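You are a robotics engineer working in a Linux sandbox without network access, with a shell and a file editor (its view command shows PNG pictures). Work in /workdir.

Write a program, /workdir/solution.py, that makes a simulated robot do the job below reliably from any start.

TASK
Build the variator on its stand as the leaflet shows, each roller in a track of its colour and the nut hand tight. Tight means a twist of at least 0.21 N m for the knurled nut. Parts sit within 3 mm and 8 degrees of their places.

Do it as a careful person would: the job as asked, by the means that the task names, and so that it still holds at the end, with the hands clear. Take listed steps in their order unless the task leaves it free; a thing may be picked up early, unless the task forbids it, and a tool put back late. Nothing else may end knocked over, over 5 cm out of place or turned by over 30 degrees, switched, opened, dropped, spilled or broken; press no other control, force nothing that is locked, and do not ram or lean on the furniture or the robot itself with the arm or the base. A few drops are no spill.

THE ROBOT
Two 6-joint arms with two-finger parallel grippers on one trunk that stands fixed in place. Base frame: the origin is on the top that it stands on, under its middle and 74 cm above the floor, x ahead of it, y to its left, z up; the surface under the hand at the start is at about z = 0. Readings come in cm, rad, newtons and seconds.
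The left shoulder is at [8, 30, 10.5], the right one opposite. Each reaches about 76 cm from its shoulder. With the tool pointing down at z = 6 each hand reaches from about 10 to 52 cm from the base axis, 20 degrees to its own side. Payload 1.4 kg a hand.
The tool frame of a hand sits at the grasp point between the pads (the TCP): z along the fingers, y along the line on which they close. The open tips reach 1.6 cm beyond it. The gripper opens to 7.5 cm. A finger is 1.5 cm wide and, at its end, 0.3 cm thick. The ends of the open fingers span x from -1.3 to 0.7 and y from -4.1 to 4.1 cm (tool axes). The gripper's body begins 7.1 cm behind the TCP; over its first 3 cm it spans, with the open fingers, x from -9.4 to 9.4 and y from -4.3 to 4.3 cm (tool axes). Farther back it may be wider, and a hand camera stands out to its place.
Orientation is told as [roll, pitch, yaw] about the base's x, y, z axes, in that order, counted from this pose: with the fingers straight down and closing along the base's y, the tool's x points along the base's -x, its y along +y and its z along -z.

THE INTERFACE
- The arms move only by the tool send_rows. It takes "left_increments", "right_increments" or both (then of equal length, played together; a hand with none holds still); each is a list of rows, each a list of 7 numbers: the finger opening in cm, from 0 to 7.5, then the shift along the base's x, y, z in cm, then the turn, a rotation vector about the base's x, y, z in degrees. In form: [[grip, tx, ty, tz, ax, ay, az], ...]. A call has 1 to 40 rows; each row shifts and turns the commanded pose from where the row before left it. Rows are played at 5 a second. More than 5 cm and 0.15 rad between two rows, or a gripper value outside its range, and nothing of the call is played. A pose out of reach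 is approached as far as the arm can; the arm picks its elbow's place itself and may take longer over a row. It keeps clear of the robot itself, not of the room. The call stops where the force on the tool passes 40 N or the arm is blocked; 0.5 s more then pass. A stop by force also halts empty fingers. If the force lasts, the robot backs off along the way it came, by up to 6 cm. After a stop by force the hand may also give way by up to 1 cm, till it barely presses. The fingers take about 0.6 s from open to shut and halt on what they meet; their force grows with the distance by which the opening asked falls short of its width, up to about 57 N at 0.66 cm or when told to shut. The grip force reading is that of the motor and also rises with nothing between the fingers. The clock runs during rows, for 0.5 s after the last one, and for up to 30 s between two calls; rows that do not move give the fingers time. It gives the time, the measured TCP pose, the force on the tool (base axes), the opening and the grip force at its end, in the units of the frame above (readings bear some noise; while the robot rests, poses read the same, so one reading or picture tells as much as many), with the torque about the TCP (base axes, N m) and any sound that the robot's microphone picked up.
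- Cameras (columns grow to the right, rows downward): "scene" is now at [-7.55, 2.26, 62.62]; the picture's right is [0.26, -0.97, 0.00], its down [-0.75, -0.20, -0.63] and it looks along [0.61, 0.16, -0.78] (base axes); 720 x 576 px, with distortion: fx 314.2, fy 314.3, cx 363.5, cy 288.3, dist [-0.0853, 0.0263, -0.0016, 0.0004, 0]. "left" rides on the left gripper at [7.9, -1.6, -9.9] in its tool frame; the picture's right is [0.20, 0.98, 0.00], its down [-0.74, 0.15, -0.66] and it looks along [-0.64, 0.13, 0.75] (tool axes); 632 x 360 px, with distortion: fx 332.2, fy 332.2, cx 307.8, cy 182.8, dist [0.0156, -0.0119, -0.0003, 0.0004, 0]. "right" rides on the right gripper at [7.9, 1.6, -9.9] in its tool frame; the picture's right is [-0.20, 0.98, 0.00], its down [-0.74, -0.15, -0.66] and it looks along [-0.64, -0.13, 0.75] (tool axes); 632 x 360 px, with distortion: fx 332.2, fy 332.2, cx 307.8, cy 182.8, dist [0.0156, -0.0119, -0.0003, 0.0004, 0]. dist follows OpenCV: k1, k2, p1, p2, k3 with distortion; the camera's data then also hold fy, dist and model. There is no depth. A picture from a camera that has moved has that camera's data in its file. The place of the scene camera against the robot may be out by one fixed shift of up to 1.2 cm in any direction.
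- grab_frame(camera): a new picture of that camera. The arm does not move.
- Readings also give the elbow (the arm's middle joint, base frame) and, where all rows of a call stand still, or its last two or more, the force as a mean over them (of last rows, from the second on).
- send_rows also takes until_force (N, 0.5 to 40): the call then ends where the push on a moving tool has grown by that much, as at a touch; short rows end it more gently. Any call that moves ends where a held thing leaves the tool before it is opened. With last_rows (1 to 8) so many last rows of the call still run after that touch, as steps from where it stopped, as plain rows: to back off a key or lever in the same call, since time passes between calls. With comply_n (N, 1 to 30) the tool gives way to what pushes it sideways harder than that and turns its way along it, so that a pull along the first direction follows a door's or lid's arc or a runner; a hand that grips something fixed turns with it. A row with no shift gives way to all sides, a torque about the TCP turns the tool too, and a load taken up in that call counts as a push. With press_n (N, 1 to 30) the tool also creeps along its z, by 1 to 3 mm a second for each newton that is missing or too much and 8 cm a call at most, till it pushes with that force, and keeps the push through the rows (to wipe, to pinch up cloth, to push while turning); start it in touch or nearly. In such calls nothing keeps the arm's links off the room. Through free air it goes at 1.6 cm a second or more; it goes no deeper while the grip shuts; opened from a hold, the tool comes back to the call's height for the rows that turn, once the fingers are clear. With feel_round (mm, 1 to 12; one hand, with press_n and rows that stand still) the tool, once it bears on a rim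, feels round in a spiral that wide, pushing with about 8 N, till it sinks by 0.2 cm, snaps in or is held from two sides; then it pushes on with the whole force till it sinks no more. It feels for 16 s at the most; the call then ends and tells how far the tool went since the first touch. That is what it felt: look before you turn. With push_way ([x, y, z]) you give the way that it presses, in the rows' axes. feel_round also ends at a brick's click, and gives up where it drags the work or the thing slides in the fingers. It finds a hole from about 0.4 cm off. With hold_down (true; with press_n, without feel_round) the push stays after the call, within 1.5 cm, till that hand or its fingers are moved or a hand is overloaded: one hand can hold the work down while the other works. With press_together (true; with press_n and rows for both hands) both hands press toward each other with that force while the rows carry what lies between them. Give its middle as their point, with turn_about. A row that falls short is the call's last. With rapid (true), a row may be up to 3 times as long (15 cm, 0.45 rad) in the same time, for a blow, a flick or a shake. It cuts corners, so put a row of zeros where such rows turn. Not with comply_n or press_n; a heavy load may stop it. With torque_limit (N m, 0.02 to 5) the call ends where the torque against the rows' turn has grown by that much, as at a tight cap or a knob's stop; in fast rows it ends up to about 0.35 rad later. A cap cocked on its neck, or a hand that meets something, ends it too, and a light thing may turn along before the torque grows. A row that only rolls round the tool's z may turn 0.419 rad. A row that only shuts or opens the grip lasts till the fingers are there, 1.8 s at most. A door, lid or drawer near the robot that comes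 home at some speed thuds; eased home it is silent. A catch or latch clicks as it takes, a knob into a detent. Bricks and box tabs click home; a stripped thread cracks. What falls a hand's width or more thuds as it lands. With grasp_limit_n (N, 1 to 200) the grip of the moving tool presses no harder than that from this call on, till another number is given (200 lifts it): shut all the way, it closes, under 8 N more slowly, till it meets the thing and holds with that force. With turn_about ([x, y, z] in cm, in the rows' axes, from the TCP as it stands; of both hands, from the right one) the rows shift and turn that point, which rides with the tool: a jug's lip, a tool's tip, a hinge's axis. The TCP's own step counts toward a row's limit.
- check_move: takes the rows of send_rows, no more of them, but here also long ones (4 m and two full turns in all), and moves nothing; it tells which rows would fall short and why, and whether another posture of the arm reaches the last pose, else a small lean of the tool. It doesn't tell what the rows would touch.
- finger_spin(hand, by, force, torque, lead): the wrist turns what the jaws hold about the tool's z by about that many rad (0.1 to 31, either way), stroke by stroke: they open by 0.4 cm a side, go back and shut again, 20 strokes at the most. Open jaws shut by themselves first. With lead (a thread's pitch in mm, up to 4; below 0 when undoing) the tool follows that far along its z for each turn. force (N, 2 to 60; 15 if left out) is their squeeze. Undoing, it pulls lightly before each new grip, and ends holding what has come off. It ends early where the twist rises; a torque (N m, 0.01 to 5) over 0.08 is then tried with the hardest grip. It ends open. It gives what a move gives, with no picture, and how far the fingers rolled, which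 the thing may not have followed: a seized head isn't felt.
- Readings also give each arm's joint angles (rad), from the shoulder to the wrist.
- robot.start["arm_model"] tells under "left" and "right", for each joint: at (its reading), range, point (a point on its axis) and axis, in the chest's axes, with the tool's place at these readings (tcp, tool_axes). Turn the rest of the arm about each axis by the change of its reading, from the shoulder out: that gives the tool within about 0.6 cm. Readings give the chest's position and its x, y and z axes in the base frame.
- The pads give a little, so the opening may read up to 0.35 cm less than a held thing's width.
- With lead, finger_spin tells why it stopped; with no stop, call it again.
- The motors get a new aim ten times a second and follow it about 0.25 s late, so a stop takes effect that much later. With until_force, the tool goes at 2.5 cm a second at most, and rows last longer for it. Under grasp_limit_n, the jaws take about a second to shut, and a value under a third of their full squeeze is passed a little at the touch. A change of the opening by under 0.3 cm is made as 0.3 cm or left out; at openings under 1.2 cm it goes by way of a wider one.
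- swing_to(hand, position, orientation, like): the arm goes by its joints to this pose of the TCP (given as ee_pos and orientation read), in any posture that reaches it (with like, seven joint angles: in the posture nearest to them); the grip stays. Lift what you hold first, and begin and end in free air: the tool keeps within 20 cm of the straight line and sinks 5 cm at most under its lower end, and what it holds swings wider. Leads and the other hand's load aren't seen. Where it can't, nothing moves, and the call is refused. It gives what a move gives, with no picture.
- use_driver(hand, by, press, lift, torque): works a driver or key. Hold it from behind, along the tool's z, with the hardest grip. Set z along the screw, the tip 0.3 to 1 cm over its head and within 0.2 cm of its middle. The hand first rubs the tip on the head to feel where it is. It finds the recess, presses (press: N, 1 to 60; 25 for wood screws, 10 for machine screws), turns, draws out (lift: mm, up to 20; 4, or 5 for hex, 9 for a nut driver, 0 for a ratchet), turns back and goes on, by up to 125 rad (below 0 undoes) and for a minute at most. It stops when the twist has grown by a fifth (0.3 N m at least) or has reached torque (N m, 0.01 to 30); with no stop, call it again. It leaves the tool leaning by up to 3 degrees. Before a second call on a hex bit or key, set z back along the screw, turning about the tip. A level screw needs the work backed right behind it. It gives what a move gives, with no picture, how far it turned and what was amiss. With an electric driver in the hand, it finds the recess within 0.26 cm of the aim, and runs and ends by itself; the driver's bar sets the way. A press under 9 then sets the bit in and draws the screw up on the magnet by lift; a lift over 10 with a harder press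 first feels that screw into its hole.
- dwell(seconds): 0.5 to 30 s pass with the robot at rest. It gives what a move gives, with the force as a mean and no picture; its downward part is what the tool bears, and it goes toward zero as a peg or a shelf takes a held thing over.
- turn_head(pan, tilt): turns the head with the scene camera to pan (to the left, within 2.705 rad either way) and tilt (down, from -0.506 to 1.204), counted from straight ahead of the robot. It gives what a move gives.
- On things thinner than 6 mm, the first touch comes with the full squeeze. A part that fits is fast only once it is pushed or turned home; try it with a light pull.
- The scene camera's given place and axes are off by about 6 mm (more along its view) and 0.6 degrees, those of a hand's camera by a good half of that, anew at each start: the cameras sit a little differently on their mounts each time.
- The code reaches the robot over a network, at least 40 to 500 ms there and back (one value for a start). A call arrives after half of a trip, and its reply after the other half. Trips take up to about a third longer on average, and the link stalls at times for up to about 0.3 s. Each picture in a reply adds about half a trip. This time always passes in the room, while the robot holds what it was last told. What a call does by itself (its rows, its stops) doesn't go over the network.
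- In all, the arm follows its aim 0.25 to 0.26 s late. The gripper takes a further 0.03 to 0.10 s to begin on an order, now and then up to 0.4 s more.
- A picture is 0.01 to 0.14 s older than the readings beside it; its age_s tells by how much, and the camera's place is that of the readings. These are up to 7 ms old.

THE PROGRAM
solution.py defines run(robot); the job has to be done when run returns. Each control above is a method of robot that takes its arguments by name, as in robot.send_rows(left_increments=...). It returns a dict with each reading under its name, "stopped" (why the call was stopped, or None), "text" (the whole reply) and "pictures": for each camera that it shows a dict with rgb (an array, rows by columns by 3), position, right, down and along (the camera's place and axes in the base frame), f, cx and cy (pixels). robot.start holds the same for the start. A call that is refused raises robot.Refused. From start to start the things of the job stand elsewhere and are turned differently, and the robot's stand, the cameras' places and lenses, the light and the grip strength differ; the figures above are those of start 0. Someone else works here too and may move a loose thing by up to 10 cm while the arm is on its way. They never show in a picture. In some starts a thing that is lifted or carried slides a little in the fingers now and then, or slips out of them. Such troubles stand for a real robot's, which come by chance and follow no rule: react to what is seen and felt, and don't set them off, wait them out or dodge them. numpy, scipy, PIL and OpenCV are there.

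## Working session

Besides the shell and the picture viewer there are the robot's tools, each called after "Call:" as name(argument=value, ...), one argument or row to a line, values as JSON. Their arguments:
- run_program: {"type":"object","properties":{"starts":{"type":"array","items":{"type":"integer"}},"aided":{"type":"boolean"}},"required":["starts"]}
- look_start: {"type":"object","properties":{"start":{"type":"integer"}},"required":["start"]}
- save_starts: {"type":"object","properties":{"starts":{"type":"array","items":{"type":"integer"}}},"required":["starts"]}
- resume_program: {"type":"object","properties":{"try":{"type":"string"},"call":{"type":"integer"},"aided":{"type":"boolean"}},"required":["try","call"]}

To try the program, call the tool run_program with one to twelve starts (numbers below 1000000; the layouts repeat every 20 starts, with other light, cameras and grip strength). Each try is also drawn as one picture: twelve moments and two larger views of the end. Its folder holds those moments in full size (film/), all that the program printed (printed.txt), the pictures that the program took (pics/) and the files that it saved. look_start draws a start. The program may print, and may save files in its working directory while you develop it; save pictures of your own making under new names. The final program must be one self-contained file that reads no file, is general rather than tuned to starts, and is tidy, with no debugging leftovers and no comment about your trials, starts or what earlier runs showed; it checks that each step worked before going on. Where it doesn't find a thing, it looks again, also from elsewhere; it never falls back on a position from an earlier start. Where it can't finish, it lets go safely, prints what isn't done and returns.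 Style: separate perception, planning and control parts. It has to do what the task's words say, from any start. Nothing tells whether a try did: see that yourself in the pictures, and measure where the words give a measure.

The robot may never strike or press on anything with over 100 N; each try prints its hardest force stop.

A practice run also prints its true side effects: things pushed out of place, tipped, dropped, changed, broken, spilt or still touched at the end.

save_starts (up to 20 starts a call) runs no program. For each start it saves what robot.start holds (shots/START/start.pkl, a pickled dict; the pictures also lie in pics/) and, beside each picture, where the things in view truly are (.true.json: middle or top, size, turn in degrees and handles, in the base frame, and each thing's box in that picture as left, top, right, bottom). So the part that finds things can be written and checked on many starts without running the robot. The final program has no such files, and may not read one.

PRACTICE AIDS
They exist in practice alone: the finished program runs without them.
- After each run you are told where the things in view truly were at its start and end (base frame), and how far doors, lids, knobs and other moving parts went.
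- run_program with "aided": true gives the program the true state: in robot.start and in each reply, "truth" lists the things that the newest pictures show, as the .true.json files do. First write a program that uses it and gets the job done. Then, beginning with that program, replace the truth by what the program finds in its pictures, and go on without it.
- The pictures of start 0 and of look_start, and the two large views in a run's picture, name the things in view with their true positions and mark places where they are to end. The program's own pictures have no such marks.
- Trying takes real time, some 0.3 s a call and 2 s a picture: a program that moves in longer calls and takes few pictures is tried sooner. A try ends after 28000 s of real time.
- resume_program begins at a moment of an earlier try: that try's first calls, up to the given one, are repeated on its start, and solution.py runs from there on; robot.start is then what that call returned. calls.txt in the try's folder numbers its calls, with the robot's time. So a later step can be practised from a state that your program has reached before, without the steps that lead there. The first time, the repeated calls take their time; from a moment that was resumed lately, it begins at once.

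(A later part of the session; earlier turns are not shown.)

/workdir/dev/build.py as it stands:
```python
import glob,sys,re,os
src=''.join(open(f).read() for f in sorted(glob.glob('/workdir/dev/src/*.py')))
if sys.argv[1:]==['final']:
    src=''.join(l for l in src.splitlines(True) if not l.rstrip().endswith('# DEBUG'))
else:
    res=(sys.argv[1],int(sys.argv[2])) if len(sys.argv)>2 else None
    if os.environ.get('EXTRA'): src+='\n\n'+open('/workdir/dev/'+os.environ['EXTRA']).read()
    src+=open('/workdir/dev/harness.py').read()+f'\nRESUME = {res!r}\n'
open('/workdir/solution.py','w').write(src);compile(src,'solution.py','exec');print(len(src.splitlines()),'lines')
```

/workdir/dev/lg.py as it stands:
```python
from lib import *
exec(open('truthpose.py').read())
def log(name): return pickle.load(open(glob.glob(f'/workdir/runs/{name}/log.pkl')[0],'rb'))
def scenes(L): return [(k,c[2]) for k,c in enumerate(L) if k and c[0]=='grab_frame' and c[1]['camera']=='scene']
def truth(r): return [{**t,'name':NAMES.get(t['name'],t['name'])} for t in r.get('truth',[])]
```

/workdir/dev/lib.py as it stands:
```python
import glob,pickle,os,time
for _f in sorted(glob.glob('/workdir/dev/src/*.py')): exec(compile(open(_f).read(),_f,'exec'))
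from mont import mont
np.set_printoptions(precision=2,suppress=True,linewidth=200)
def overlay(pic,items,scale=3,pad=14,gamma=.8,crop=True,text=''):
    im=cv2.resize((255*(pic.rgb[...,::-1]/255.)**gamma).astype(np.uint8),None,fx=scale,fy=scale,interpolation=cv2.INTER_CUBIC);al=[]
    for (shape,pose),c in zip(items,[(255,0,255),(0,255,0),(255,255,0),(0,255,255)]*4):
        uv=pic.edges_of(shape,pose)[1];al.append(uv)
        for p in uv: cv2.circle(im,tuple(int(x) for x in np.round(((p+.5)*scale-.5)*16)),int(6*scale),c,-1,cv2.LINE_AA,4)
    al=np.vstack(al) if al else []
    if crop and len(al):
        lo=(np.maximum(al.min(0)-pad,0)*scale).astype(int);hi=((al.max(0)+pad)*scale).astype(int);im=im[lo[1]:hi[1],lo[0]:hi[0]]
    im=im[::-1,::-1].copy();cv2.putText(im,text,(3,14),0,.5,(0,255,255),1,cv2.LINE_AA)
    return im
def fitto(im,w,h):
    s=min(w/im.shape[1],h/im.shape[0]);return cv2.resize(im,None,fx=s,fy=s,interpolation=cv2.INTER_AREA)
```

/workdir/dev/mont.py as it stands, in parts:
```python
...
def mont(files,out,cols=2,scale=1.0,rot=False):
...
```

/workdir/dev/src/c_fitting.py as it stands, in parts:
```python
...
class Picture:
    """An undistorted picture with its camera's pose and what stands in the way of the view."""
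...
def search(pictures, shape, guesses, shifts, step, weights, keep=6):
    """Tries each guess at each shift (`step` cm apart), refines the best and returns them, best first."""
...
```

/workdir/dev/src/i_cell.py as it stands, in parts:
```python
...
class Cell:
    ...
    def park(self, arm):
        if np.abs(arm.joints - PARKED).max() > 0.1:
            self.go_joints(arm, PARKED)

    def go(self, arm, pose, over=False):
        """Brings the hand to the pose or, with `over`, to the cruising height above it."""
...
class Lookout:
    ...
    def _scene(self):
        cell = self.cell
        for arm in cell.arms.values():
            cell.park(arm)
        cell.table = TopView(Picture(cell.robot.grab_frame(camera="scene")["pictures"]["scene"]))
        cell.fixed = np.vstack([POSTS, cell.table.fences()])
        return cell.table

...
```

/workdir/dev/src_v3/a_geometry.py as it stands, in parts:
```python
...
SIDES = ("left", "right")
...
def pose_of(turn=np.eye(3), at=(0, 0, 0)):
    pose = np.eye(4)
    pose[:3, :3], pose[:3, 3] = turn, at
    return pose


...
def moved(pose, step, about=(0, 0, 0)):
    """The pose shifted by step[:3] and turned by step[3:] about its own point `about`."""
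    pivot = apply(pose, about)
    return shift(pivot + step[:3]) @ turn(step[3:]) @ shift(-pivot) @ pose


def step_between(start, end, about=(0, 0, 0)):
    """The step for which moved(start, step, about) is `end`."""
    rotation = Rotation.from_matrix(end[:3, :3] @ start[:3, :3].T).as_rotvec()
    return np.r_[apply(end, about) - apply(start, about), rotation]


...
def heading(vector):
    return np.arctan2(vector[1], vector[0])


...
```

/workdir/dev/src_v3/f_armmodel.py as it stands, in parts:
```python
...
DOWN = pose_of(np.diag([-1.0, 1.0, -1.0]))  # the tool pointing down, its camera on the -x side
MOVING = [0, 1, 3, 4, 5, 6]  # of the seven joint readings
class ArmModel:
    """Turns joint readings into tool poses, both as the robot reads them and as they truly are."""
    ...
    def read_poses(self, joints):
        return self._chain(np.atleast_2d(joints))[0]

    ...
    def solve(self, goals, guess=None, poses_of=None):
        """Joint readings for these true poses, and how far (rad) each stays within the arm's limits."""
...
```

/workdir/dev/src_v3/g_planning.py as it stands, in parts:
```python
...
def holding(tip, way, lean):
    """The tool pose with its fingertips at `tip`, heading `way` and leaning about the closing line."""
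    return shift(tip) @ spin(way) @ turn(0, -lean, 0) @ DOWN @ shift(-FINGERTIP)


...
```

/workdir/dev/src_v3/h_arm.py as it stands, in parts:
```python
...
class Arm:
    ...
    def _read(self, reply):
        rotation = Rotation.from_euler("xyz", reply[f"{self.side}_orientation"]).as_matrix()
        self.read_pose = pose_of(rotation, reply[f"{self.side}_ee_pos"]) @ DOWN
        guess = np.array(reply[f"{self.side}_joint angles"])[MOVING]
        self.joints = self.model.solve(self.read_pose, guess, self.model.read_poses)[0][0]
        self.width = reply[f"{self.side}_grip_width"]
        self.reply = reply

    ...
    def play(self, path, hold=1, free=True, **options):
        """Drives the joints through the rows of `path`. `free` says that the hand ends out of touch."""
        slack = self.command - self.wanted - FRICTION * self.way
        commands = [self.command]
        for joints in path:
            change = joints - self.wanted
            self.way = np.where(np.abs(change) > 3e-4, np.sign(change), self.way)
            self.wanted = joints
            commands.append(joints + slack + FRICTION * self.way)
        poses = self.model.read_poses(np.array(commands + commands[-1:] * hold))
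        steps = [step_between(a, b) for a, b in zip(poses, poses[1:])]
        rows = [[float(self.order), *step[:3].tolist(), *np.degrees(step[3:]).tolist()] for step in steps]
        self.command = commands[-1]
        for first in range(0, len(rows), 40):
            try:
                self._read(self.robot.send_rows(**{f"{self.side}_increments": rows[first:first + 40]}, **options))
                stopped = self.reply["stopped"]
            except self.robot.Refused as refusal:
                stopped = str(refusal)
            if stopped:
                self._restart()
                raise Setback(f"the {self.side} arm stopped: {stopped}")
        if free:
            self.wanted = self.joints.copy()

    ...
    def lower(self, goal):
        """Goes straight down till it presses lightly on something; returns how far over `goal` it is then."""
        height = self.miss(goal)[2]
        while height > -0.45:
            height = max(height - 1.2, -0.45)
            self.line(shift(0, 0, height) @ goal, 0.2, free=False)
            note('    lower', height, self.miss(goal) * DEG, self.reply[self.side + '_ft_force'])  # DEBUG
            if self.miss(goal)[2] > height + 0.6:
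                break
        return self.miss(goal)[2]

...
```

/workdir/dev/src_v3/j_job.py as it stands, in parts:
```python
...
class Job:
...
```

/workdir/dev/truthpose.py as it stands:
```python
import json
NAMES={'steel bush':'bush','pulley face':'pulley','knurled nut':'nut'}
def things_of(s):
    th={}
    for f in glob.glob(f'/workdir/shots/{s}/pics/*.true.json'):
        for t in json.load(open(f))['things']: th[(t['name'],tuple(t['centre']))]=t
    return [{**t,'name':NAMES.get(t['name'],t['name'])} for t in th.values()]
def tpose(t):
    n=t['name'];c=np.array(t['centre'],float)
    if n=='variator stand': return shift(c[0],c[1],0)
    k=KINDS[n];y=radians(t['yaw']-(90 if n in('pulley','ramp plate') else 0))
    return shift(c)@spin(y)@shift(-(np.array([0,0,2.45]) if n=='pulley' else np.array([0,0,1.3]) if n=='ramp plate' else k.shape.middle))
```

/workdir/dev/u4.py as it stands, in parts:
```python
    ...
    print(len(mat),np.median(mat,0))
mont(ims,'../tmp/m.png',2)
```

Call:
run_program(
  starts=[20,22,23,24,25,26,27,29,30,31,32,34],
  aided=true,
)

```text
start 20: the program ran to its end; ended at 1639 s after 596 calls; force stops 0; side effects: none; picture: runs/015_start20/film.png
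truly, at the start (base frame, cm): variator stand middle [25.8, 12.2, 4.6], turned -86.0 degrees; steel bush middle [24.3, 33.2, 2.9], turned -179.0 degrees; pulley face middle [35.7, 33.9, 3.9], turned -90.0 degrees; ramp plate middle [14.7, 42.6, 2.2], turned 30.0 degrees; red roller middle [39.5, -6.9, 1.9], turned -2.0 degrees; blue roller middle [32.5, -6.6, 1.9], turned -2.0 degrees; red roller middle [39.2, -13.9, 1.9], turned -2.0 degrees; blue roller middle [32.2, -13.6, 1.9], turned -2.0 degrees; red roller middle [38.9, -20.9, 1.9], turned -2.0 degrees; blue roller middle [31.9, -20.6, 1.9], turned -2.0 degrees; slide piece middle [21.7, -2.1, 1.7], turned 19.0 degrees; slide piece middle [16.4, -6.8, 1.7], turned 126.0 degrees; slide piece middle [24.6, -12.8, 1.7], turned -124.0 degrees; knurled nut middle [21.0, -18.2, 1.7], turned -92.0 degrees; pulley parts board middle [29.2, 38.4, 1.8], turned -90.0 degrees; roller parts board middle [29.6, -15.0, 0.8], turned -92.0 degrees
truly, at the end (base frame, cm): variator stand middle [25.7, 12.2, 4.6], turned -86.0 degrees; pulley face middle [25.8, 12.1, 5.5], turned -150.0 degrees; ramp plate middle [25.8, 12.2, 7.0], turned -31.0 degrees; slide piece middle [29.9, 12.1, 7.4], turned 0.0 degrees; slide piece middle [23.7, 15.7, 7.4], turned 120.0 degrees; slide piece middle [23.7, 8.6, 7.4], turned -120.0 degrees; knurled nut middle [25.7, 12.2, 9.0], turned -1.0 degrees; variator leaflet middle [57.3, 12.5, 13.3], turned -92.0 degrees; pulley parts board middle [29.2, 38.4, 1.8], turned -90.0 degrees
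Again: the assembly is not where it was.
Again: the assembly is not where it was.
Again: the ramp plate is not seen in its seat.
The variator is built.
real 2590 cpu 315 calls 597

start 22: the program ran to its end; ended at 1595 s after 595 calls; force stops 0; side effects: none; picture: runs/015_start22/film.png
truly, at the start (base frame, cm): variator stand middle [26.3, 6.7, 4.6], turned -86.0 degrees; steel bush middle [21.0, 28.2, 2.9], turned -83.0 degrees; pulley face middle [37.0, 27.1, 3.5], turned -46.0 degrees; ramp plate middle [33.2, 46.3, 2.0], turned 29.0 degrees; red roller middle [45.5, -9.0, 1.9], turned 0.0 degrees; blue roller middle [38.5, -9.0, 1.9], turned 0.0 degrees; red roller middle [45.5, -16.0, 1.9], turned 0.0 degrees; blue roller middle [38.5, -16.0, 1.9], turned 0.0 degrees; red roller middle [45.5, -23.0, 1.9], turned 0.0 degrees; blue roller middle [38.5, -23.0, 1.9], turned 0.0 degrees; slide piece middle [34.5, -17.3, 1.7], turned 37.0 degrees; slide piece middle [29.6, -8.5, 1.7], turned -107.0 degrees; slide piece middle [15.1, -16.7, 0.8], turned 101.0 degrees; knurled nut middle [23.9, -20.1, 1.7], turned 169.0 degrees; pulley parts board middle [36.0, 31.5, 1.8], turned -90.0 degrees; roller parts board middle [36.0, -17.5, 0.8], turned -90.0 degrees
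truly, at the end (base frame, cm): variator stand middle [26.3, 6.7, 4.6], turned -86.0 degrees; pulley face middle [26.3, 6.7, 5.5], turned -91.0 degrees; ramp plate middle [26.3, 6.6, 7.0], turned -92.0 degrees; slide piece middle [28.4, 10.2, 7.4], turned 59.0 degrees; slide piece middle [28.3, 3.0, 7.4], turned -61.0 degrees; slide piece middle [22.1, 6.7, 7.4], turned 179.0 degrees; knurled nut middle [26.3, 6.7, 9.0], turned -103.0 degrees; pulley parts board middle [36.0, 31.5, 1.8], turned -90.0 degrees; roller parts board middle [36.0, -17.5, 0.8], turned -90.0 degrees
Again: the slide piece is not where it was.
Again: the nut is not on the shaft.
The variator is built.
real 2563 cpu 294 calls 596

start 23: the program ran to its end; ended at 2536 s after 1083 calls; force stops 1, the hardest at 41 N; side effects: none; picture: runs/015_start23/film.png
truly, at the start (base frame, cm): variator stand middle [24.9, 12.0, 4.6], turned -93.0 degrees; steel bush middle [26.0, 29.8, 2.9], turned 167.0 degrees; pulley face middle [37.5, 32.0, 3.9], turned -90.0 degrees; ramp plate middle [15.3, 41.3, 2.0], turned 163.0 degrees; red roller middle [40.5, -4.0, 1.9], turned 0.0 degrees; blue roller middle [33.5, -4.0, 1.9], turned 0.0 degrees; red roller middle [40.5, -11.0, 1.9], turned 0.0 degrees; blue roller middle [33.5, -11.0, 1.9], turned 0.0 degrees; red roller middle [40.5, -18.0, 1.9], turned 0.0 degrees; blue roller middle [33.5, -18.0, 1.9], turned 0.0 degrees; slide piece middle [29.2, -0.5, 1.7], turned -47.0 degrees; slide piece middle [16.0, -3.9, 1.7], turned 129.0 degrees; slide piece middle [24.9, -19.2, 1.7], turned -18.0 degrees; knurled nut middle [20.5, -15.2, 1.7], turned 33.0 degrees; pulley parts board middle [31.0, 36.5, 1.8], turned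 -90.0 degrees; roller parts board middle [31.0, -12.5, 0.8], turned -90.0 degrees
truly, at the end (base frame, cm): variator stand middle [24.9, 12.1, 4.6], turned -93.0 degrees; pulley face middle [24.9, 12.1, 5.5], turned -145.0 degrees; ramp plate middle [24.9, 12.1, 7.0], turned -26.0 degrees; red roller middle [40.5, -4.0, 1.9], turned 0.0 degrees; slide piece middle [23.1, 8.3, 7.4], turned -115.0 degrees; slide piece middle [22.6, 15.5, 7.4], turned 124.0 degrees; slide piece middle [29.1, 12.4, 7.4], turned 5.0 degrees; knurled nut middle [24.9, 12.1, 9.0], turned 118.0 degrees; variator leaflet middle [57.4, 12.6, 13.3], turned -88.0 degrees; pulley parts board middle [31.0, 36.5, 1.8], turned -90.0 degrees
Again: the red roller is not where it was.
Again: the ramp plate is not seen in its seat.
Again: the slide piece does not go in.
Again: the slide piece does not go in.
Again: the slide piece does not go in.
Again: the left arm stopped: stopped in row 10 (left hand): the force on the tool passed its limit at 41 N (the readings are from after the stop); the commanded pose is now the measured one.
Again: the slide piece does not go in.
The variator is built.
real 3989 cpu 545 calls 1084

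start 24: the program ran to its end; ended at 1440 s after 578 calls; force stops 0; side effects: none; picture: runs/015_start24/film.png
truly, at the start (base frame, cm): variator stand middle [28.5, 7.0, 4.6], turned -90.0 degrees; steel bush middle [25.0, 28.0, 2.9], turned 94.0 degrees; pulley face middle [39.9, 24.4, 3.6], turned 80.0 degrees; ramp plate middle [22.3, 38.8, 2.2], turned -59.0 degrees; red roller middle [45.5, -9.0, 1.9], turned 0.0 degrees; blue roller middle [38.5, -9.0, 1.9], turned 0.0 degrees; red roller middle [45.5, -16.0, 1.9], turned 0.0 degrees; blue roller middle [38.5, -16.0, 1.9], turned 0.0 degrees; red roller middle [45.5, -23.0, 1.9], turned 0.0 degrees; blue roller middle [38.5, -23.0, 1.9], turned 0.0 degrees; slide piece middle [52.7, -27.5, 0.8], turned 100.0 degrees; slide piece middle [30.8, -36.4, 0.8], turned -49.0 degrees; slide piece middle [25.3, -25.3, 1.7], turned 35.0 degrees; knurled nut middle [20.6, -16.1, 1.7], turned -42.0 degrees; pulley parts board middle [35.8, 33.9, 1.8], turned -91.0 degrees; roller parts board middle [36.0, -17.5, 0.8], turned -90.0 degrees
truly, at the end (base frame, cm): variator stand middle [28.5, 7.0, 4.6], turned -90.0 degrees; pulley face middle [28.5, 7.0, 5.5], turned 27.0 degrees; ramp plate middle [28.5, 7.0, 7.0], turned -93.0 degrees; slide piece middle [30.4, 3.2, 7.4], turned -64.0 degrees; slide piece middle [30.7, 10.4, 7.4], turned 57.0 degrees; slide piece middle [24.4, 7.2, 7.4], turned 176.0 degrees; knurled nut middle [28.5, 7.0, 9.0], turned 48.0 degrees; roller parts board middle [36.0, -17.5, 0.8], turned -90.0 degrees; pulley parts board middle [35.8, 33.9, 1.8], turned -91.0 degrees
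Again: the red roller is not where it was.
The variator is built.
real 2241 cpu 233 calls 579

start 25: the program ran to its end; ended at 1742 s after 643 calls; force stops 0; side effects: none; picture: runs/015_start25/film.png
truly, at the start (base frame, cm): variator stand middle [22.5, 11.5, 4.6], turned -87.0 degrees; steel bush middle [19.0, 28.0, 2.9], turned 105.0 degrees; pulley face middle [38.7, 10.0, 2.5], turned 95.0 degrees; ramp plate middle [20.7, 46.2, 2.2], turned -170.0 degrees; red roller middle [40.5, -4.0, 1.9], turned 0.0 degrees; blue roller middle [33.5, -4.0, 1.9], turned 0.0 degrees; red roller middle [40.5, -11.0, 1.9], turned 0.0 degrees; blue roller middle [33.5, -11.0, 1.9], turned 0.0 degrees; red roller middle [40.5, -18.0, 1.9], turned 0.0 degrees; blue roller middle [33.5, -18.0, 1.9], turned 0.0 degrees; slide piece middle [29.0, -12.5, 1.7], turned -2.0 degrees; slide piece middle [24.7, -3.2, 1.7], turned 45.0 degrees; slide piece middle [21.9, -14.2, 1.7], turned -132.0 degrees; knurled nut middle [16.0, -13.4, 1.7], turned -90.0 degrees; pulley parts board middle [28.6, 35.4, 1.8], turned -88.0 degrees; variator leaflet middle [57.4, 17.4, 13.3], turned -89.0 degrees
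truly, at the end (base frame, cm): variator stand middle [22.5, 11.5, 4.6], turned -87.0 degrees; pulley face middle [22.4, 11.5, 5.5], turned 97.0 degrees; ramp plate middle [22.4, 11.5, 7.0], turned 96.0 degrees; slide piece middle [20.8, 7.7, 7.4], turned -115.0 degrees; slide piece middle [20.0, 14.8, 7.4], turned 127.0 degrees; slide piece middle [26.6, 12.0, 7.4], turned 6.0 degrees; knurled nut middle [22.5, 11.5, 9.0], turned -3.0 degrees; variator leaflet middle [57.4, 17.4, 13.3], turned -89.0 degrees; pulley parts board middle [28.6, 35.4, 1.8], turned -88.0 degrees
Again: the fingers missed the bush.
Again: the assembly is not where it was.
Again: the assembly is not where it was.
Again: the left arm stopped: row 5 steps farther than a row can; nothing moved.
Again: the slide piece is not where it was.
Again: the fingers missed the slide piece.
The variator is built.
real 2792 cpu 333 calls 643

start 26: the program ran to its end; ended at 1520 s after 580 calls; force stops 0; side effects: none; picture: runs/015_start26/film.png
truly, at the start (base frame, cm): variator stand middle [28.5, 7.0, 4.6], turned -90.0 degrees; steel bush middle [22.3, 25.9, 2.9], turned -123.0 degrees; pulley face middle [39.1, 22.3, 3.5], turned -82.0 degrees; ramp plate middle [20.1, 36.9, 2.0], turned -102.0 degrees; red roller middle [45.5, -9.0, 1.9], turned 0.0 degrees; blue roller middle [38.5, -9.0, 1.9], turned 0.0 degrees; red roller middle [45.5, -16.0, 1.9], turned 0.0 degrees; blue roller middle [38.5, -16.0, 1.9], turned 0.0 degrees; red roller middle [45.5, -23.0, 1.9], turned 0.0 degrees; blue roller middle [38.5, -23.0, 1.9], turned 0.0 degrees; slide piece middle [39.1, -27.1, 1.7], turned -11.0 degrees; slide piece middle [30.3, -34.5, 0.8], turned -136.0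 degrees; slide piece middle [18.5, -24.8, 0.6], turned -173.0 degrees; knurled nut middle [23.6, -18.9, 1.7], turned -57.0 degrees; pulley parts board middle [36.0, 31.5, 1.8], turned -90.0 degrees; roller parts board middle [36.0, -17.5, 0.8], turned -90.0 degrees
truly, at the end (base frame, cm): variator stand middle [28.5, 7.0, 4.6], turned -90.0 degrees; pulley face middle [28.5, 7.0, 5.5], turned -94.0 degrees; ramp plate middle [28.6, 7.0, 7.0], turned -94.0 degrees; slide piece middle [24.4, 7.3, 7.4], turned 176.0 degrees; slide piece middle [30.3, 3.3, 7.4], turned -64.0 degrees; slide piece middle [30.8, 10.4, 7.4], turned 56.0 degrees; knurled nut middle [28.5, 7.0, 9.0], turned 26.0 degrees; pulley parts board middle [36.0, 31.5, 1.8], turned -90.0 degrees; variator leaflet middle [62.2, 7.1, 13.3], turned -89.0 degrees; roller parts board middle [36.0, -17.5, 0.8], turned -90.0 degrees
The variator is built.
real 2317 cpu 245 calls 581

start 27: the program ran to its end; ended at 1434 s after 552 calls; force stops 0; side effects: none; picture: runs/015_start27/film.png
truly, at the start (base frame, cm): variator stand middle [31.0, 7.0, 4.6], turned -97.0 degrees; steel bush middle [24.3, 24.8, 2.9], turned -105.0 degrees; pulley face middle [42.2, 27.7, 3.9], turned -89.0 degrees; ramp plate middle [20.9, 33.3, 2.2], turned -168.0 degrees; red roller middle [45.5, -9.0, 1.9], turned 0.0 degrees; blue roller middle [38.5, -9.0, 1.9], turned 0.0 degrees; red roller middle [45.5, -16.0, 1.9], turned 0.0 degrees; blue roller middle [38.5, -16.0, 1.9], turned 0.0 degrees; red roller middle [45.5, -23.0, 1.9], turned 0.0 degrees; blue roller middle [38.5, -23.0, 1.9], turned 0.0 degrees; slide piece middle [33.3, -30.7, 1.7], turned -15.0 degrees; slide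 piece middle [24.4, -11.9, 1.7], turned -89.0 degrees; slide piece middle [28.8, -22.9, 1.7], turned 178.0 degrees; knurled nut middle [22.4, -18.1, 1.7], turned -147.0 degrees; pulley parts board middle [35.6, 32.0, 1.8], turned -89.0 degrees; roller parts board middle [36.0, -17.5, 0.8], turned -90.0 degrees
truly, at the end (base frame, cm): variator stand middle [31.0, 7.0, 4.6], turned -97.0 degrees; pulley face middle [31.0, 7.0, 5.5], turned -153.0 degrees; ramp plate middle [31.0, 7.0, 7.0], turned -154.0 degrees; slide piece middle [35.1, 6.8, 7.4], turned -3.0 degrees; slide piece middle [29.1, 10.7, 7.4], turned 117.0 degrees; slide piece middle [28.7, 3.6, 7.4], turned -123.0 degrees; knurled nut middle [31.0, 7.0, 9.0], turned -95.0 degrees; pulley parts board middle [35.6, 32.0, 1.8], turned -89.0 degrees; roller parts board middle [36.0, -17.5, 0.8], turned -90.0 degrees
solution.py:1747: RuntimeWarning: invalid value encountered in arccos
  note('  stroke', side, len(stroke), np.degrees(np.arccos(-stroke[0][2, 2])))  # DEBUG
The variator is built.
real 2225 cpu 219 calls 553

start 29: the program ran to its end; ended at 1463 s after 568 calls; force stops 0; side effects: none; picture: runs/015_start29/film.png
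truly, at the start (base frame, cm): variator stand middle [30.0, 11.7, 4.6], turned 93.0 degrees; steel bush middle [23.7, 30.4, 2.9], turned 41.0 degrees; pulley face middle [40.5, 31.7, 3.9], turned -88.0 degrees; ramp plate middle [27.4, 50.9, 2.0], turned -122.0 degrees; red roller middle [45.5, -4.0, 1.9], turned 0.0 degrees; blue roller middle [38.5, -4.0, 1.9], turned 0.0 degrees; red roller middle [45.5, -11.0, 1.9], turned 0.0 degrees; blue roller middle [38.5, -11.0, 1.9], turned 0.0 degrees; red roller middle [45.5, -18.0, 1.9], turned 0.0 degrees; blue roller middle [38.5, -18.0, 1.9], turned 0.0 degrees; slide piece middle [38.5, -23.6, 1.7], turned 147.0 degrees; slide piece middle [29.4, -6.7, 1.7], turned -153.0 degrees; slide piece middle [25.2, -12.9, 1.7], turned 92.0 degrees; knurled nut middle [25.3, -18.7, 1.7], turned 178.0 degrees; pulley parts board middle [33.8, 35.9, 1.8], turned -88.0 degrees; roller parts board middle [36.0, -12.5, 0.8], turned -90.0 degrees
truly, at the end (base frame, cm): variator stand middle [30.0, 11.7, 4.6], turned 93.0 degrees; pulley face middle [30.0, 11.7, 5.5], turned -151.0 degrees; ramp plate middle [30.0, 11.7, 7.0], turned 88.0 degrees; slide piece middle [27.9, 8.2, 7.4], turned -121.0 degrees; slide piece middle [28.0, 15.4, 7.4], turned 119.0 degrees; slide piece middle [34.2, 11.6, 7.4], turned -1.0 degrees; knurled nut middle [30.0, 11.7, 9.0], turned 120.0 degrees; pulley parts board middle [33.8, 35.9, 1.8], turned -88.0 degrees; roller parts board middle [36.0, -12.5, 0.8], turned -90.0 degrees; variator leaflet middle [62.4, 11.0, 13.3], turned -91.0 degrees
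Again: the red roller is not where it was.
Again: the nut is not on the shaft.
The variator is built.
real 2260 cpu 247 calls 569

start 30: the program ran to its end; ended at 2572 s after 821 calls; force stops 0; side effects: none; picture: runs/015_start30/film.png
truly, at the start (base frame, cm): variator stand middle [33.6, 7.0, 4.6], turned -94.0 degrees; steel bush middle [26.4, 24.7, 2.9], turned -104.0 degrees; pulley face middle [41.7, 27.8, 3.9], turned -89.0 degrees; ramp plate middle [24.0, 34.2, 2.2], turned -157.0 degrees; red roller middle [45.0, -10.8, 1.9], turned 1.0 degrees; blue roller middle [38.0, -11.0, 1.9], turned 1.0 degrees; red roller middle [45.2, -17.8, 1.9], turned 1.0 degrees; blue roller middle [38.2, -18.0, 1.9], turned 1.0 degrees; red roller middle [45.3, -24.8, 1.9], turned 1.0 degrees; blue roller middle [38.3, -25.0, 1.9], turned 1.0 degrees; slide piece middle [50.5, -28.5, 1.7], turned -100.0 degrees; slide piece middle [30.9, -12.4, 1.7], turned 5.0 degrees; slide piece middle [31.7, -25.0, 1.7], turned -171.0 degrees; knurled nut middle [24.8, -27.6, 1.7], turned -47.0 degrees; pulley parts board middle [35.1, 32.2, 1.8], turned -89.0 degrees; roller parts board middle [35.6, -19.5, 0.8], turned -89.0 degrees
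truly, at the end (base frame, cm): variator stand middle [33.6, 7.0, 4.6], turned -94.0 degrees; pulley face middle [33.6, 7.1, 5.5], turned -158.0 degrees; ramp plate middle [33.6, 7.0, 7.0], turned -159.0 degrees; slide piece middle [31.1, 3.8, 7.4], turned -128.0 degrees; slide piece middle [37.7, 6.4, 7.4], turned -8.0 degrees; slide piece middle [32.1, 10.9, 7.4], turned 112.0 degrees; knurled nut middle [33.6, 7.0, 9.0], turned 70.0 degrees; pulley parts board middle [35.1, 32.2, 1.8], turned -89.0 degrees; roller parts board middle [35.6, -19.5, 0.8], turned -89.0 degrees; variator leaflet middle [63.4, 12.2, 13.3], turned -90.0 degrees
Again: the pulley is not where it was.
Again: the slide piece is not where it was.
Again: the left arm stopped: row 15 steps farther than a row can; nothing moved.
Again: the slide piece does not go in.
The variator is built.
real 3914 cpu 681 calls 821

start 31: the program ran to its end; ended at 1350 s after 517 calls; force stops 0; side effects: none; picture: runs/015_start31/film.png
truly, at the start (base frame, cm): variator stand middle [21.8, -9.0, 4.6], turned -87.0 degrees; steel bush middle [16.5, 12.5, 2.9], turned 139.0 degrees; pulley face middle [38.0, -2.4, 2.5], turned -177.0 degrees; ramp plate middle [17.6, 24.6, 2.2], turned -83.0 degrees; red roller middle [40.5, -24.0, 1.9], turned 0.0 degrees; blue roller middle [33.5, -24.0, 1.9], turned 0.0 degrees; red roller middle [40.5, -31.0, 1.9], turned 0.0 degrees; blue roller middle [33.5, -31.0, 1.9], turned 0.0 degrees; red roller middle [40.5, -38.0, 1.9], turned 0.0 degrees; blue roller middle [33.5, -38.0, 1.9], turned 0.0 degrees; slide piece middle [38.4, -33.9, 1.7], turned -112.0 degrees; slide piece middle [19.7, -28.4, 1.7], turned -73.0 degrees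; slide piece middle [26.1, -32.4, 1.7], turned -70.0 degrees; roller parts board middle [31.0, -32.5, 0.8], turned -90.0 degrees; pulley parts board middle [29.3, 16.3, 1.8], turned -89.0 degrees; variator leaflet middle [57.8, -11.1, 13.3], turned -90.0 degrees
truly, at the end (base frame, cm): variator stand middle [21.8, -9.0, 4.6], turned -87.0 degrees; pulley face middle [21.7, -9.0, 5.5], turned -157.0 degrees; ramp plate middle [21.8, -8.9, 7.0], turned -38.0 degrees; red roller middle [22.1, -6.2, 5.2], turned 83.0 degrees; blue roller middle [19.6, -7.3, 5.2], turned 144.0 degrees; slide piece middle [19.3, -12.2, 7.4], turned -128.0 degrees; slide piece middle [25.9, -9.6, 7.4], turned -8.0 degrees; slide piece middle [20.2, -5.1, 7.4], turned 113.0 degrees; knurled nut middle [21.8, -9.0, 9.0], turned 129.0 degrees; variator leaflet middle [57.8, -11.1, 13.3], turned -90.0 degrees; new brake pad middle [25.0, 43.5, 4.4], turned -90.0 degrees; roller parts board middle [31.0, -32.5, 0.8], turned -90.0 degrees; pulley parts board middle [29.3, 16.3, 1.8], turned -89.0 degrees; new brake pad middle [25.0, 48.5, 4.4], turned -90.0 degrees
Again: the right arm stopped: row 2 steps farther than a row can; nothing moved.
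The variator is built.
real 2048 cpu 210 calls 517

start 32: the program ran to its end; ended at 1014 s after 407 calls; force stops 0; side effects: none; picture: runs/015_start32/film.png
truly, at the start (base frame, cm): variator stand middle [26.7, 7.1, 4.6], turned -96.0 degrees; steel bush middle [25.3, 27.8, 2.9], turned -171.0 degrees; pulley face middle [41.1, 28.7, 3.9], turned -88.0 degrees; ramp plate middle [20.6, 44.1, 1.9], turned 4.0 degrees; red roller middle [45.5, -9.0, 1.9], turned 0.0 degrees; blue roller middle [38.5, -9.0, 1.9], turned 0.0 degrees; red roller middle [45.5, -16.0, 1.9], turned 0.0 degrees; blue roller middle [38.5, -16.0, 1.9], turned 0.0 degrees; red roller middle [45.5, -23.0, 1.9], turned 0.0 degrees; blue roller middle [38.5, -23.0, 1.9], turned 0.0 degrees; slide piece middle [35.2, -33.0, 0.6], turned 11.0 degrees; slide piece middle [25.5, -9.1, 1.7], turned -115.0 degrees; slide piece middle [24.1, -23.9, 1.7], turned 96.0 degrees; knurled nut middle [25.7, -17.0, 1.7], turned 104.0 degrees; pulley parts board middle [34.4, 32.9, 1.8], turned -88.0 degrees; roller parts board middle [36.0, -17.5, 0.8], turned -90.0 degrees
truly, at the end (base frame, cm): variator stand middle [26.7, 7.1, 4.6], turned -96.0 degrees; pulley face middle [26.7, 7.2, 5.5], turned -149.0 degrees; ramp plate middle [26.7, 7.1, 7.0], turned -149.0 degrees; slide piece middle [14.5, 19.1, 0.6], turned 91.0 degrees; slide piece middle [25.5, -9.1, 1.7], turned -114.0 degrees; slide piece middle [24.1, -23.9, 1.7], turned 96.0 degrees; knurled nut middle [25.7, -17.0, 1.7], turned 104.0 degrees; pulley parts board middle [34.4, 32.9, 1.8], turned -88.0 degrees; roller parts board middle [36.0, -17.5, 0.8], turned -90.0 degrees
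Again: the fingers missed the slide piece.
Again: the assembly is not where it was.
Again: the left arm stopped: row 13 steps farther than a row can; nothing moved.
Again: the fingers missed the slide piece.
Again: the assembly is not where it was.
Again: the left arm stopped: row 13 steps farther than a row can; nothing moved.
Not done: the slide piece could not be fitted. Still to be fitted: 3 x slide piece, 1 x nut.
real 1642 cpu 229 calls 406

start 34: the program ran to its end; ended at 1374 s after 506 calls; force stops 0; side effects: none; picture: runs/015_start34/film.png
truly, at the start (base frame, cm): variator stand middle [29.4, -3.8, 4.6], turned 96.0 degrees; steel bush middle [21.7, 17.2, 2.9], turned 17.0 degrees; pulley face middle [37.2, 18.2, 3.5], turned -167.0 degrees; ramp plate middle [27.3, 36.6, 2.0], turned 153.0 degrees; red roller middle [45.5, -19.0, 1.9], turned 0.0 degrees; blue roller middle [38.5, -19.0, 1.9], turned 0.0 degrees; red roller middle [45.5, -26.0, 1.9], turned 0.0 degrees; blue roller middle [38.5, -26.0, 1.9], turned 0.0 degrees; red roller middle [45.5, -33.0, 1.9], turned 0.0 degrees; blue roller middle [38.5, -33.0, 1.9], turned 0.0 degrees; slide piece middle [31.7, -21.0, 1.7], turned -63.0 degrees; slide piece middle [21.7, -18.6, 1.7], turned 92.0 degrees; slide piece middle [23.5, -30.1, 1.7], turned 164.0 degrees; knurled nut middle [28.0, -35.7, 1.7], turned -59.0 degrees; roller parts board middle [36.0, -27.5, 0.8], turned -90.0 degrees; pulley parts board middle [36.0, 21.5, 1.8], turned -90.0 degrees
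truly, at the end (base frame, cm): variator stand middle [29.4, -3.8, 4.6], turned 96.0 degrees; pulley face middle [29.4, -3.8, 5.5], turned 137.0 degrees; ramp plate middle [29.4, -3.8, 7.0], turned 16.0 degrees; blue roller middle [26.8, -4.7, 5.2], turned 19.0 degrees; slide piece middle [25.3, -2.9, 7.4], turned 167.0 degrees; slide piece middle [32.2, -0.8, 7.4], turned 47.0 degrees; slide piece middle [30.6, -7.8, 7.4], turned -73.0 degrees; knurled nut middle [29.4, -3.8, 9.0], turned 30.0 degrees; pulley parts board middle [36.0, 21.5, 1.8], turned -90.0 degrees; roller parts board middle [36.0, -27.5, 0.8], turned -90.0 degrees; new brake pad middle [30.0, 48.5, 4.4], turned -90.0 degrees
Again: the red roller is not seen in its seat.
The variator is built.
real 2136 cpu 228 calls 507
```

```bash
cd /workdir; awk '/confirm pulley/{f=1} f' runs/015_start23/notes.txt | grep -E "first|twice|plan|hover|confirm|SETBACK|STOPPED|wide" | sed 's/ col 1.00//' | cut -c1-112 | head -34
```

```text
[93] confirm pulley 0.69 [-0.06  0.06 -0.04 -0.14 -0.09 -0.2 ] 0.08 #41
[97]   first red roller 0.69 [ 40.46 -11.45   2.23] 1.76 #42
[99]   twice red roller 0.68 [ 40.84 -11.36   1.64] 0.0 0.82 #43
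[99] plan red roller right 2 1.29 lean [22.   22.02] [25.21 14.59  5.19] [ 0.53  0.34  1.78  0.68  1.73  0.44  1
[101]   hover 0.56 [ 0.29 -0.15 -0.03  0.1   0.   -0.11] #44
[126] confirm red roller 0.53 [ 0.   -0.08 -0.01  0.02 -0.17  0.46] 2.82 #48
[130]   first red roller 0.6 [ 41.05 -18.58   1.18] 0.16 #49
[132]   twice red roller 0.62 [ 40.94 -18.4    1.47] 0.0 -0.6 #50
[132] plan red roller right 3 1.29 lean [15.   14.95] [22.99 10.06  5.14] [0.33 0.34 1.78 0.78 1.63 0.28 1.18 0.
[134]   hover 0.59 [ 0.14 -0.17  0.07 -0.28 -0.    1.64] #51
[159] confirm red roller 0.54 [-0.   -0.07 -0.    0.12  0.08  0.51] 2.94 #55
[163]   first red roller 0.69 [40.59 -4.36  2.39] 2.02 #56
[165]   twice red roller 0.68 [40.93 -4.39  1.82] 0.0 -1.51 #57
[165] plan red roller left 0 1.35 lean [15.  15.2] [27.97 10.47  5.11] [ 0.79  0.83  0.99  1.13  1.76  0.79  0.7
[168]   hover 0.0 [0. 0. 0. 0. 0. 0.] #58
[168] SETBACK the red roller is not where it was
[172]   first red roller 0.75 [24.96 15.16  6.5 ] 4.85 #59
[174]   twice red roller 0.66 [25.09 14.62  5.42] 0.0 94.59 #60
[174] plan red roller left 1 3.03 lean [0.  0.2] [28.05 10.54  5.1 ] [ 0.81  0.02  2.01  1.1   1.58 -0.65  0.69 
[176]   hover 0.43 [-0.1   0.07 -0.01 -0.01  0.06  0.81] #61
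[197] confirm red roller 0.65 [ 0.24 -0.07 -0.   -1.81  0.83  0.55] 3.15 #65
[202]   first blue roller 0.74 [33.89 -4.34  1.73] 0.46 #66
[204]   twice blue roller 0.7 [33.96 -4.26  1.6 ] 0.0 179.89 #67
[204] plan blue roller right 1 1.42 lean [15.   14.95] [27.77 13.46  5.12] [0.76 0.39 1.69 0.87 1.72 0.7  1.12 0
[206]   hover 0.56 [ 0.15 -0.16 -0.02  0.67  0.01  1.34] #68
[231] confirm blue roller 0.55 [-0.06 -0.13 -0.    0.17  0.12  0.41] 2.78 #72
[236]   first blue roller 0.72 [ 33.75 -11.38   1.95] 3.14 #73
[238]   twice blue roller 0.67 [ 33.93 -11.36   1.63] 0.0 -1.97 #74
[238] plan blue roller right 3 1.43 lean [15.   14.53] [25.72  8.88  5.13] [ 0.61  0.23  1.91  0.79  1.7   0.57 
[240]   hover 0.56 [ 0.1  -0.13 -0.01  0.99 -0.01  2.85] #75
[263] confirm blue roller 0.53 [ 0.05 -0.07  0.    0.07 -0.6   1.58] 2.98 #79
[268]   first blue roller 0.63 [ 33.84 -18.54   1.59] 7.67 #80
[270]   twice blue roller 0.65 [ 33.8  -18.42   1.75] 0.0 178.02 #81
[270] plan blue roller right 0 3.58 lean [0.   0.29] [22.85 12.96  5.13] [0.35 0.32 1.8  1.02 1.54 0.33 1.11 0.8
```

```bash
cd /workdir/dev; cat > calls.py <<'E'
from lg import *
import sys
L=log(sys.argv[1]);ims=[]
for k in eval('['+sys.argv[2]+']'):
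    n,kw,r=L[k]
    if n=='grab_frame': ims.append(fitto(cv2.putText(Picture(r['pictures'][kw['camera']]).rgb[::(1 if kw['camera']=='scene' else -1),::(1 if kw['camera']=='scene' else -1),::-1].copy(),str(k),(5,20),0,.6,(0,255,255),2),632,360))
    else:
        s=[x for x in SIDES if x+'_increments' in kw][0]
        print(k,s,len(kw[s+'_increments']),'grip',kw[s+'_increments'][-1][0],r[s+'_ee_pos'],r[s+'_joint angles'],r[s+'_grip_width'],r[s+'_ft_force'],(r['stopped'] or '')[:60])
if ims: mont(ims,'../tmp/m.png',int(sys.argv[3]) if len(sys.argv)>3 else 2)
E
python calls.py 015_start23 "165,166,167,168"; grep -h EXTRA ../runs/015*/notes.txt | grep -v "torque\|twist" | cut -c1-220 | head -20
```

```text
166 right 29 grip 7.5 [41.34, -29.95, 42.29] [0.0, -0.602, 0.0, 2.101, -0.204, 1.571, 0.003] 7.46 [0.3, 0.9, 0.1] 
167 left 28 grip 2.9 [43.5, -2.83, 14.43] [0.689, 0.923, 0.0, 0.389, 1.51, 1.667, 0.771] 2.86 [0.8, -0.9, 0.4] 
[26]    EXTRA send_rows {'left hand out of reach, approached as far as the arm can': "row 19 (row 19: the arm would meet the robot's body; short by 0.1 cm and 0.07 rad)"}
[167]    EXTRA send_rows {'left hand out of reach, approached as far as the arm can': 'row 21 (row 21: joint 4 at its end (1 is at the shoulder); short by 0.6 cm and 0.017 rad)'}
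[332]    EXTRA send_rows {'left hand out of reach, approached as far as the arm can': 'row 27 (row 27: joint 4 at its end (1 is at the shoulder); short by 0.5 cm and 0.035 rad)'}
[435]    EXTRA send_rows {'left hand out of reach, approached as far as the arm can': 'row 26 (row 26: joint 4 at its end (1 is at the shoulder); short by 0.3 cm and 0.017 rad)'}
[548]    EXTRA send_rows {'left hand out of reach, approached as far as the arm can': 'row 24 (row 24: joint 4 at its end (1 is at the shoulder); short by 0.4 cm and 0.035 rad)'}
[652]    EXTRA send_rows {'left hand out of reach, approached as far as the arm can': 'row 23 (row 23: joint 4 at its end (1 is at the shoulder); short by 0.4 cm and 0.017 rad)'}
[654]    EXTRA send_rows {'left hand out of reach, approached as far as the arm can': 'row 12 (row 12: joint 4 at its end (1 is at the shoulder); short by 0.3 cm and 0.052 rad)'}
[656]    EXTRA send_rows {'left hand out of reach, approached as far as the arm can': 'row 2 (row 2: joint 4 at its end (1 is at the shoulder); short by 0.5 cm and 0.035 rad)'}
[658]    EXTRA send_rows {'left hand out of reach, approached as far as the arm can': 'row 2 (row 2: joint 4 at its end (1 is at the shoulder); short by 0.5 cm and 0.035 rad)'}
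[664]    EXTRA send_rows {'left hand out of reach, approached as far as the arm can': "row 11 (row 11: the arm would meet the robot's body; short by 0.4 cm and 0.052 rad)"}
[671]    EXTRA send_rows {'stops so far': '1, the hardest at 41 N', 'stopped in row 10 (left hand)': 'the force on the tool passed its limit at 41 N (the readings are from after the stop); the commanded pose is now the m
[672]    EXTRA send_rows {'stops so far': '1, the hardest at 41 N'}
[674]    EXTRA send_rows {'stops so far': '1, the hardest at 41 N'}
[676]    EXTRA send_rows {'stops so far': '1, the hardest at 41 N'}
[678]    EXTRA send_rows {'stops so far': '1, the hardest at 41 N'}
[680]    EXTRA send_rows {'stops so far': '1, the hardest at 41 N'}
[682]    EXTRA send_rows {'stops so far': '1, the hardest at 41 N'}
[684]    EXTRA send_rows {'stops so far': '1, the hardest at 41 N'}
[685]    EXTRA send_rows {'stops so far': '1, the hardest at 41 N'}
[687]    EXTRA send_rows {'stops so far': '1, the hardest at 41 N'}
```

```bash
cd /workdir/dev; python - <<'E'
from lg import *
L=log('015_start23')
for k in (167,26):
    n,kw,r=L[k];print([x for x in r['text'].split('\n') if not x.startswith(('left','right','chest','head'))or 'reach' in x],r['stopped'],L[k-1][2].get('time'),r['time'],len(kw['left_increments']))
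    print(np.array(kw['left_increments'])[-10:])
m=ArmModel(L[0],'left');print(m.limits)
E
grep -h EXTRA ../runs/015*/notes.txt | grep "out of reach" | sed 's/.*(row [0-9]*: //; s/;.*//' | sort | uniq -c; grep -c "out of reach" ../runs/015*/notes.txt
```

```text
['time: 430.1', 'left hand out of reach, approached as far as the arm can: row 21 (row 21: joint 4 at its end (1 is at the shoulder); short by 0.6 cm and 0.017 rad)'] None 425.1 430.1 28
[[ 2.9  -0.8  -0.94 -1.29  1.43  2.62  0.11]
 [ 2.9  -0.74 -0.75 -1.1   1.32  2.16  0.11]
 [ 2.9  -0.69 -0.62 -0.97  1.23  1.84  0.11]
 [ 2.9  -0.67 -0.54 -0.89  1.2   1.65  0.11]
 [ 2.9   0.05 -0.05 -0.24  1.    1.14 -0.02]
 [ 2.9   0.03 -0.05 -1.86  1.1   1.26 -0.02]
 [ 2.9  -0.03 -0.   -1.27 -0.28 -0.31  0.  ]
 [ 2.9  -0.02 -0.01 -1.61 -0.   -0.    0.  ]
 [ 2.9  -0.01 -0.01 -1.6  -0.    0.    0.  ]
 [ 2.9   0.    0.    0.    0.    0.    0.  ]]
['time: 81.5', "left hand out of reach, approached as far as the arm can: row 19 (row 19: the arm would meet the robot's body; short by 0.1 cm and 0.07 rad)"] None None 81.5 24
[[ 7.5  -0.27 -0.02  0.   -3.19  1.9   4.87]
 [ 7.5  -0.24 -0.06  0.03 -2.93  1.75  4.43]
 [ 7.5  -0.2  -0.08  0.05 -2.63  1.58  3.94]
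 [ 7.5  -0.17 -0.09  0.06 -2.31  1.4   3.43]
 [ 7.5  -0.14 -0.09  0.07 -2.    1.21  2.94]
 [ 7.5  -0.11 -0.09  0.07 -1.71  1.04  2.5 ]
 [ 7.5  -0.09 -0.08  0.07 -1.47  0.9   2.14]
 [ 7.5  -0.08 -0.08  0.06 -1.3   0.8   1.88]
 [ 7.5  -0.07 -0.07  0.07 -1.22  0.74  1.75]
 [ 7.5   0.    0.    0.    0.    0.    0.  ]]
[[-2.58  3.02]
 [-1.54  2.06]
 [ 0.03  3.05]
 [-1.54  1.54]
 [ 0.03  3.11]
 [-2.06  2.06]]
     19 joint 4 at its end (1 is at the shoulder)
      2 joint 6 at its end (1 is at the shoulder)
      1 the arm can't take that pose from this posture
      2 the arm would meet the other arm
     20 the arm would meet the robot's body
../runs/015_start20/notes.txt:0
../runs/015_start22/notes.txt:0
../runs/015_start23/notes.txt:10
../runs/015_start24/notes.txt:0
../runs/015_start25/notes.txt:14
../runs/015_start26/notes.txt:0
../runs/015_start27/notes.txt:0
../runs/015_start29/notes.txt:0
../runs/015_start30/notes.txt:5
../runs/015_start31/notes.txt:1
../runs/015_start32/notes.txt:14
../runs/015_start34/notes.txt:0
```

```bash
cd /workdir/dev; cat > u5.py <<'E'
from lg import *
import re
def rp(r,s): return pose_of(Rotation.from_euler("xyz", r[f"{s}_orientation"]).as_matrix(), r[f"{s}_ee_pos"]) @ DOWN
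DEG=np.array([1,1,1,57.3,57.3,57.3])
def adv(P,rows):
    for x in rows: P=moved(P,np.r_[x[1:4],np.radians(x[4:])])
    return P
for name in ('015_start23','015_start25','015_start30','015_start31','015_start32'):
    L=log(name)
    for s in SIDES:
        ks=[k for k,c in enumerate(L) if k and c[0]=='send_rows' and s+'_increments' in c[1]]
        C=rp(L[0],s);first=True
        for i,k in enumerate(ks):
            rows=L[k][1][s+'_increments'];r=L[k][2]
            m=re.search(r'out of reach.*?row (\d+) \(row \d+: (.*?);(.*?)\)',r['text'])
            if r['stopped']: C=rp(r,s);continue
            if m:
                n=int(m[1]);A=adv(C,rows[:n]);B=rp(r,s)
                if 'body' in m[2] or first: print(name[-2:],s,k,m[2][-12:],np.array(r[s+'_ee_pos']).round(0),np.array(r[s+'_joint angles'])[MOVING],'w',r[s+'_grip_width'])
                if first:
                    k2=ks[i+1];rows2=L[k2][1][s+'_increments'];M=rp(L[k2][2],s)
                    print('      ',m[3],'A',step_between(adv(A,rows2),M)*DEG,'B',step_between(adv(B,rows2),M)*DEG,'A-1',step_between(adv(adv(C,rows[:n-1]),rows2),M)*DEG,'reach' in L[k2][2]['text'])
                first=False;C=B
            else: C=adv(C,rows)
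E
python u5.py
```

```text
23 left 26 robot's body [19. 19. 13.] [ 0.84 -0.81  2.35  1.02  1.64 -0.17] w 7.49
        short by 0.1 cm and 0.07 rad A [ 0.32  0.11  0.05  3.92 -4.8  -9.26] B [ 0.06 -0.    0.18  2.89 -2.21 -3.66] A-1 [ 0.19  0.02  0.12  3.22 -3.3  -5.89] False
23 left 664 robot's body [ 7.  9. 13.] [ 1.78  0.03  1.87  1.4   1.83 -0.35] w 7.46
25 left 26 robot's body [18. 19. 13.] [ 0.97 -0.83  2.34  1.07  1.7  -0.29] w 7.5
        short by 0.2 cm and 0.07 rad A [  -3.38    4.32   -1.91   43.54  -61.52 -107.27] B [  -3.76    4.15   -2.07   41.19  -60.21 -102.26] A-1 [  -3.59    4.27   -1.88   42.12  -60.48 -102.86] True
25 left 28 robot's body [18. 19. 13.] [ 0.97 -0.82  2.34  1.07  1.7  -0.29] w 7.5
25 left 36 robot's body [22. 25.  7.] [ 0.19 -0.43  2.35  1.    1.41 -0.29] w 7.5
25 left 42 robot's body [16. 32.  6.] [-0.42 -0.56  2.47  1.22  1.57  0.56] w 3.4
25 left 43 robot's body [16. 32.  6.] [-0.42 -0.56  2.47  1.22  1.56  0.56] w 3.4
25 left 44 robot's body [16. 32.  6.] [-0.42 -0.56  2.47  1.22  1.56  0.56] w 3.4
25 left 45 robot's body [16. 32.  6.] [-0.42 -0.56  2.47  1.22  1.56  0.56] w 3.4
25 left 58 robot's body [16. 23. 10.] [ 0.64 -0.65  2.35  1.36  1.86  1.34] w 7.5
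30 left 58 he other arm [  7. -23.  14.] [1.53 0.82 0.64 1.21 1.58 0.45] w 7.5
        short by 0.6 cm and 0.07 rad A [ -0.1    2.68  -0.7    4.92 -12.26 -20.74] B [ -0.24   2.12  -0.23   3.63 -10.14 -16.83] A-1 [ -0.27   1.99  -0.5    3.69 -10.07 -16.44] True
30 left 111 robot's body [18. 29.  9.] [ 0.47 -0.67  2.41  1.23  1.7  -0.61] w 7.47
31 right 13 robot's body [ 16. -17.  13.] [ 0.89 -0.81  2.34  1.03  1.53 -0.04] w 7.49
        short by 0.2 cm and 0.052 rad A [-0.28  0.16  0.3  -0.99 -0.96 -8.88] B [ 0.09 -0.14  0.08  0.25 -0.3   0.59] A-1 [-0.14  0.1   0.24 -0.55 -0.69 -5.71] False
32 left 365 robot's body [12. 21. 12.] [ 0.7  -0.57  2.23  1.45  1.57  0.64] w 3.27
        short by 0.1 cm and 0.052 rad A [ 0.3  -0.05  0.41  5.46 -3.74 -6.17] B [-0.16  0.04 -0.02  0.09  0.02  0.22] A-1 [ 0.2  -0.03  0.31  3.52 -2.39 -3.89] False
32 left 368 robot's body [18. 23.  9.] [-0.72 -0.58  2.66  1.28  0.87  0.75] w 2.86
32 left 369 robot's body [18. 23.  9.] [-0.72 -0.58  2.66  1.28  0.87  0.75] w 2.86
32 left 370 robot's body [18. 23.  9.] [-0.72 -0.58  2.66  1.28  0.87  0.75] w 2.86
32 left 391 robot's body [12. 21. 12.] [ 0.72 -0.58  2.23  1.45  1.57  0.66] w 3.27
32 left 394 robot's body [18. 23.  9.] [-0.7  -0.59  2.66  1.28  0.87  0.77] w 2.86
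32 left 395 robot's body [18. 23.  9.] [-0.7  -0.59  2.66  1.28  0.87  0.77] w 2.86
32 left 396 robot's body [18. 23.  9.] [-0.7  -0.59  2.66  1.28  0.87  0.77] w 2.86
```

```bash
cd /workdir/dev; cat > x_self.py <<'E'
def _run(self):
    cell=self.cell;rng=np.random.default_rng(0);out=[]
    for arm in cell.arms.values(): cell.park(arm)
    arm=cell.arms['left'];m=arm.model
    cell.go(arm,holding(np.array([34,22,14.]),-0.2,0.2))
    C=m.read_poses(arm.command)[0]
    def rows(poses,w):
        return [[w,*s[:3].tolist(),*np.degrees(s[3:]).tolist()] for s in (step_between(a,b) for a,b in zip([C]+poses,poses))]
    for i in range(520):
        z=rng.choice([rng.uniform(.3,4),rng.uniform(4,16)]);lean=radians(rng.uniform(-33,40));yaw=rng.uniform(-1.9,1.9);w=float(rng.choice([2.9,4.5,7.5]))
        if i<340:
            az=rng.uniform(-1.3,.7);tips=[np.r_[m.base[:2]+r*np.array([np.cos(az),np.sin(az)]),z] for r in np.linspace(30,7,36)]
        elif i<440:
            y=rng.uniform(-12,14);tips=[np.array([x,y,z]) for x in np.linspace(26,2,36)]
        else:
            x=rng.uniform(8,26);tips=[np.array([x,y,z]) for y in np.linspace(-5,-26,36)]
        poses=[holding(t,heading(t-m.base)+yaw,lean) for t in tips]
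        J,room=m.solve(poses,None,m.read_poses)
        ok=np.flatnonzero(room>0.03)
        if len(ok)<6: continue
        ok=np.split(ok,np.flatnonzero(np.diff(ok)>1)+1)[0];poses=[poses[k] for k in ok];J=J[ok]
        lead=list(m.read_poses(arm.command+(J[0]-arm.command)*np.array([.25,.5,.75])[:,None]))
        try: r=cell.robot.check_move(left_increments=rows(lead+poses,w))
        except cell.robot.Refused as e: out.append((i,J,w,'REFUSED '+str(e)));continue
        out.append((i,J,w,r['text']))
    pickle.dump(out,open('self.pkl','wb'));print(len(out),out[0][3][:600],out[1][3][:600])
Job.run=_run
E
EXTRA=x_self.py python build.py
```

```text
2002 lines
```

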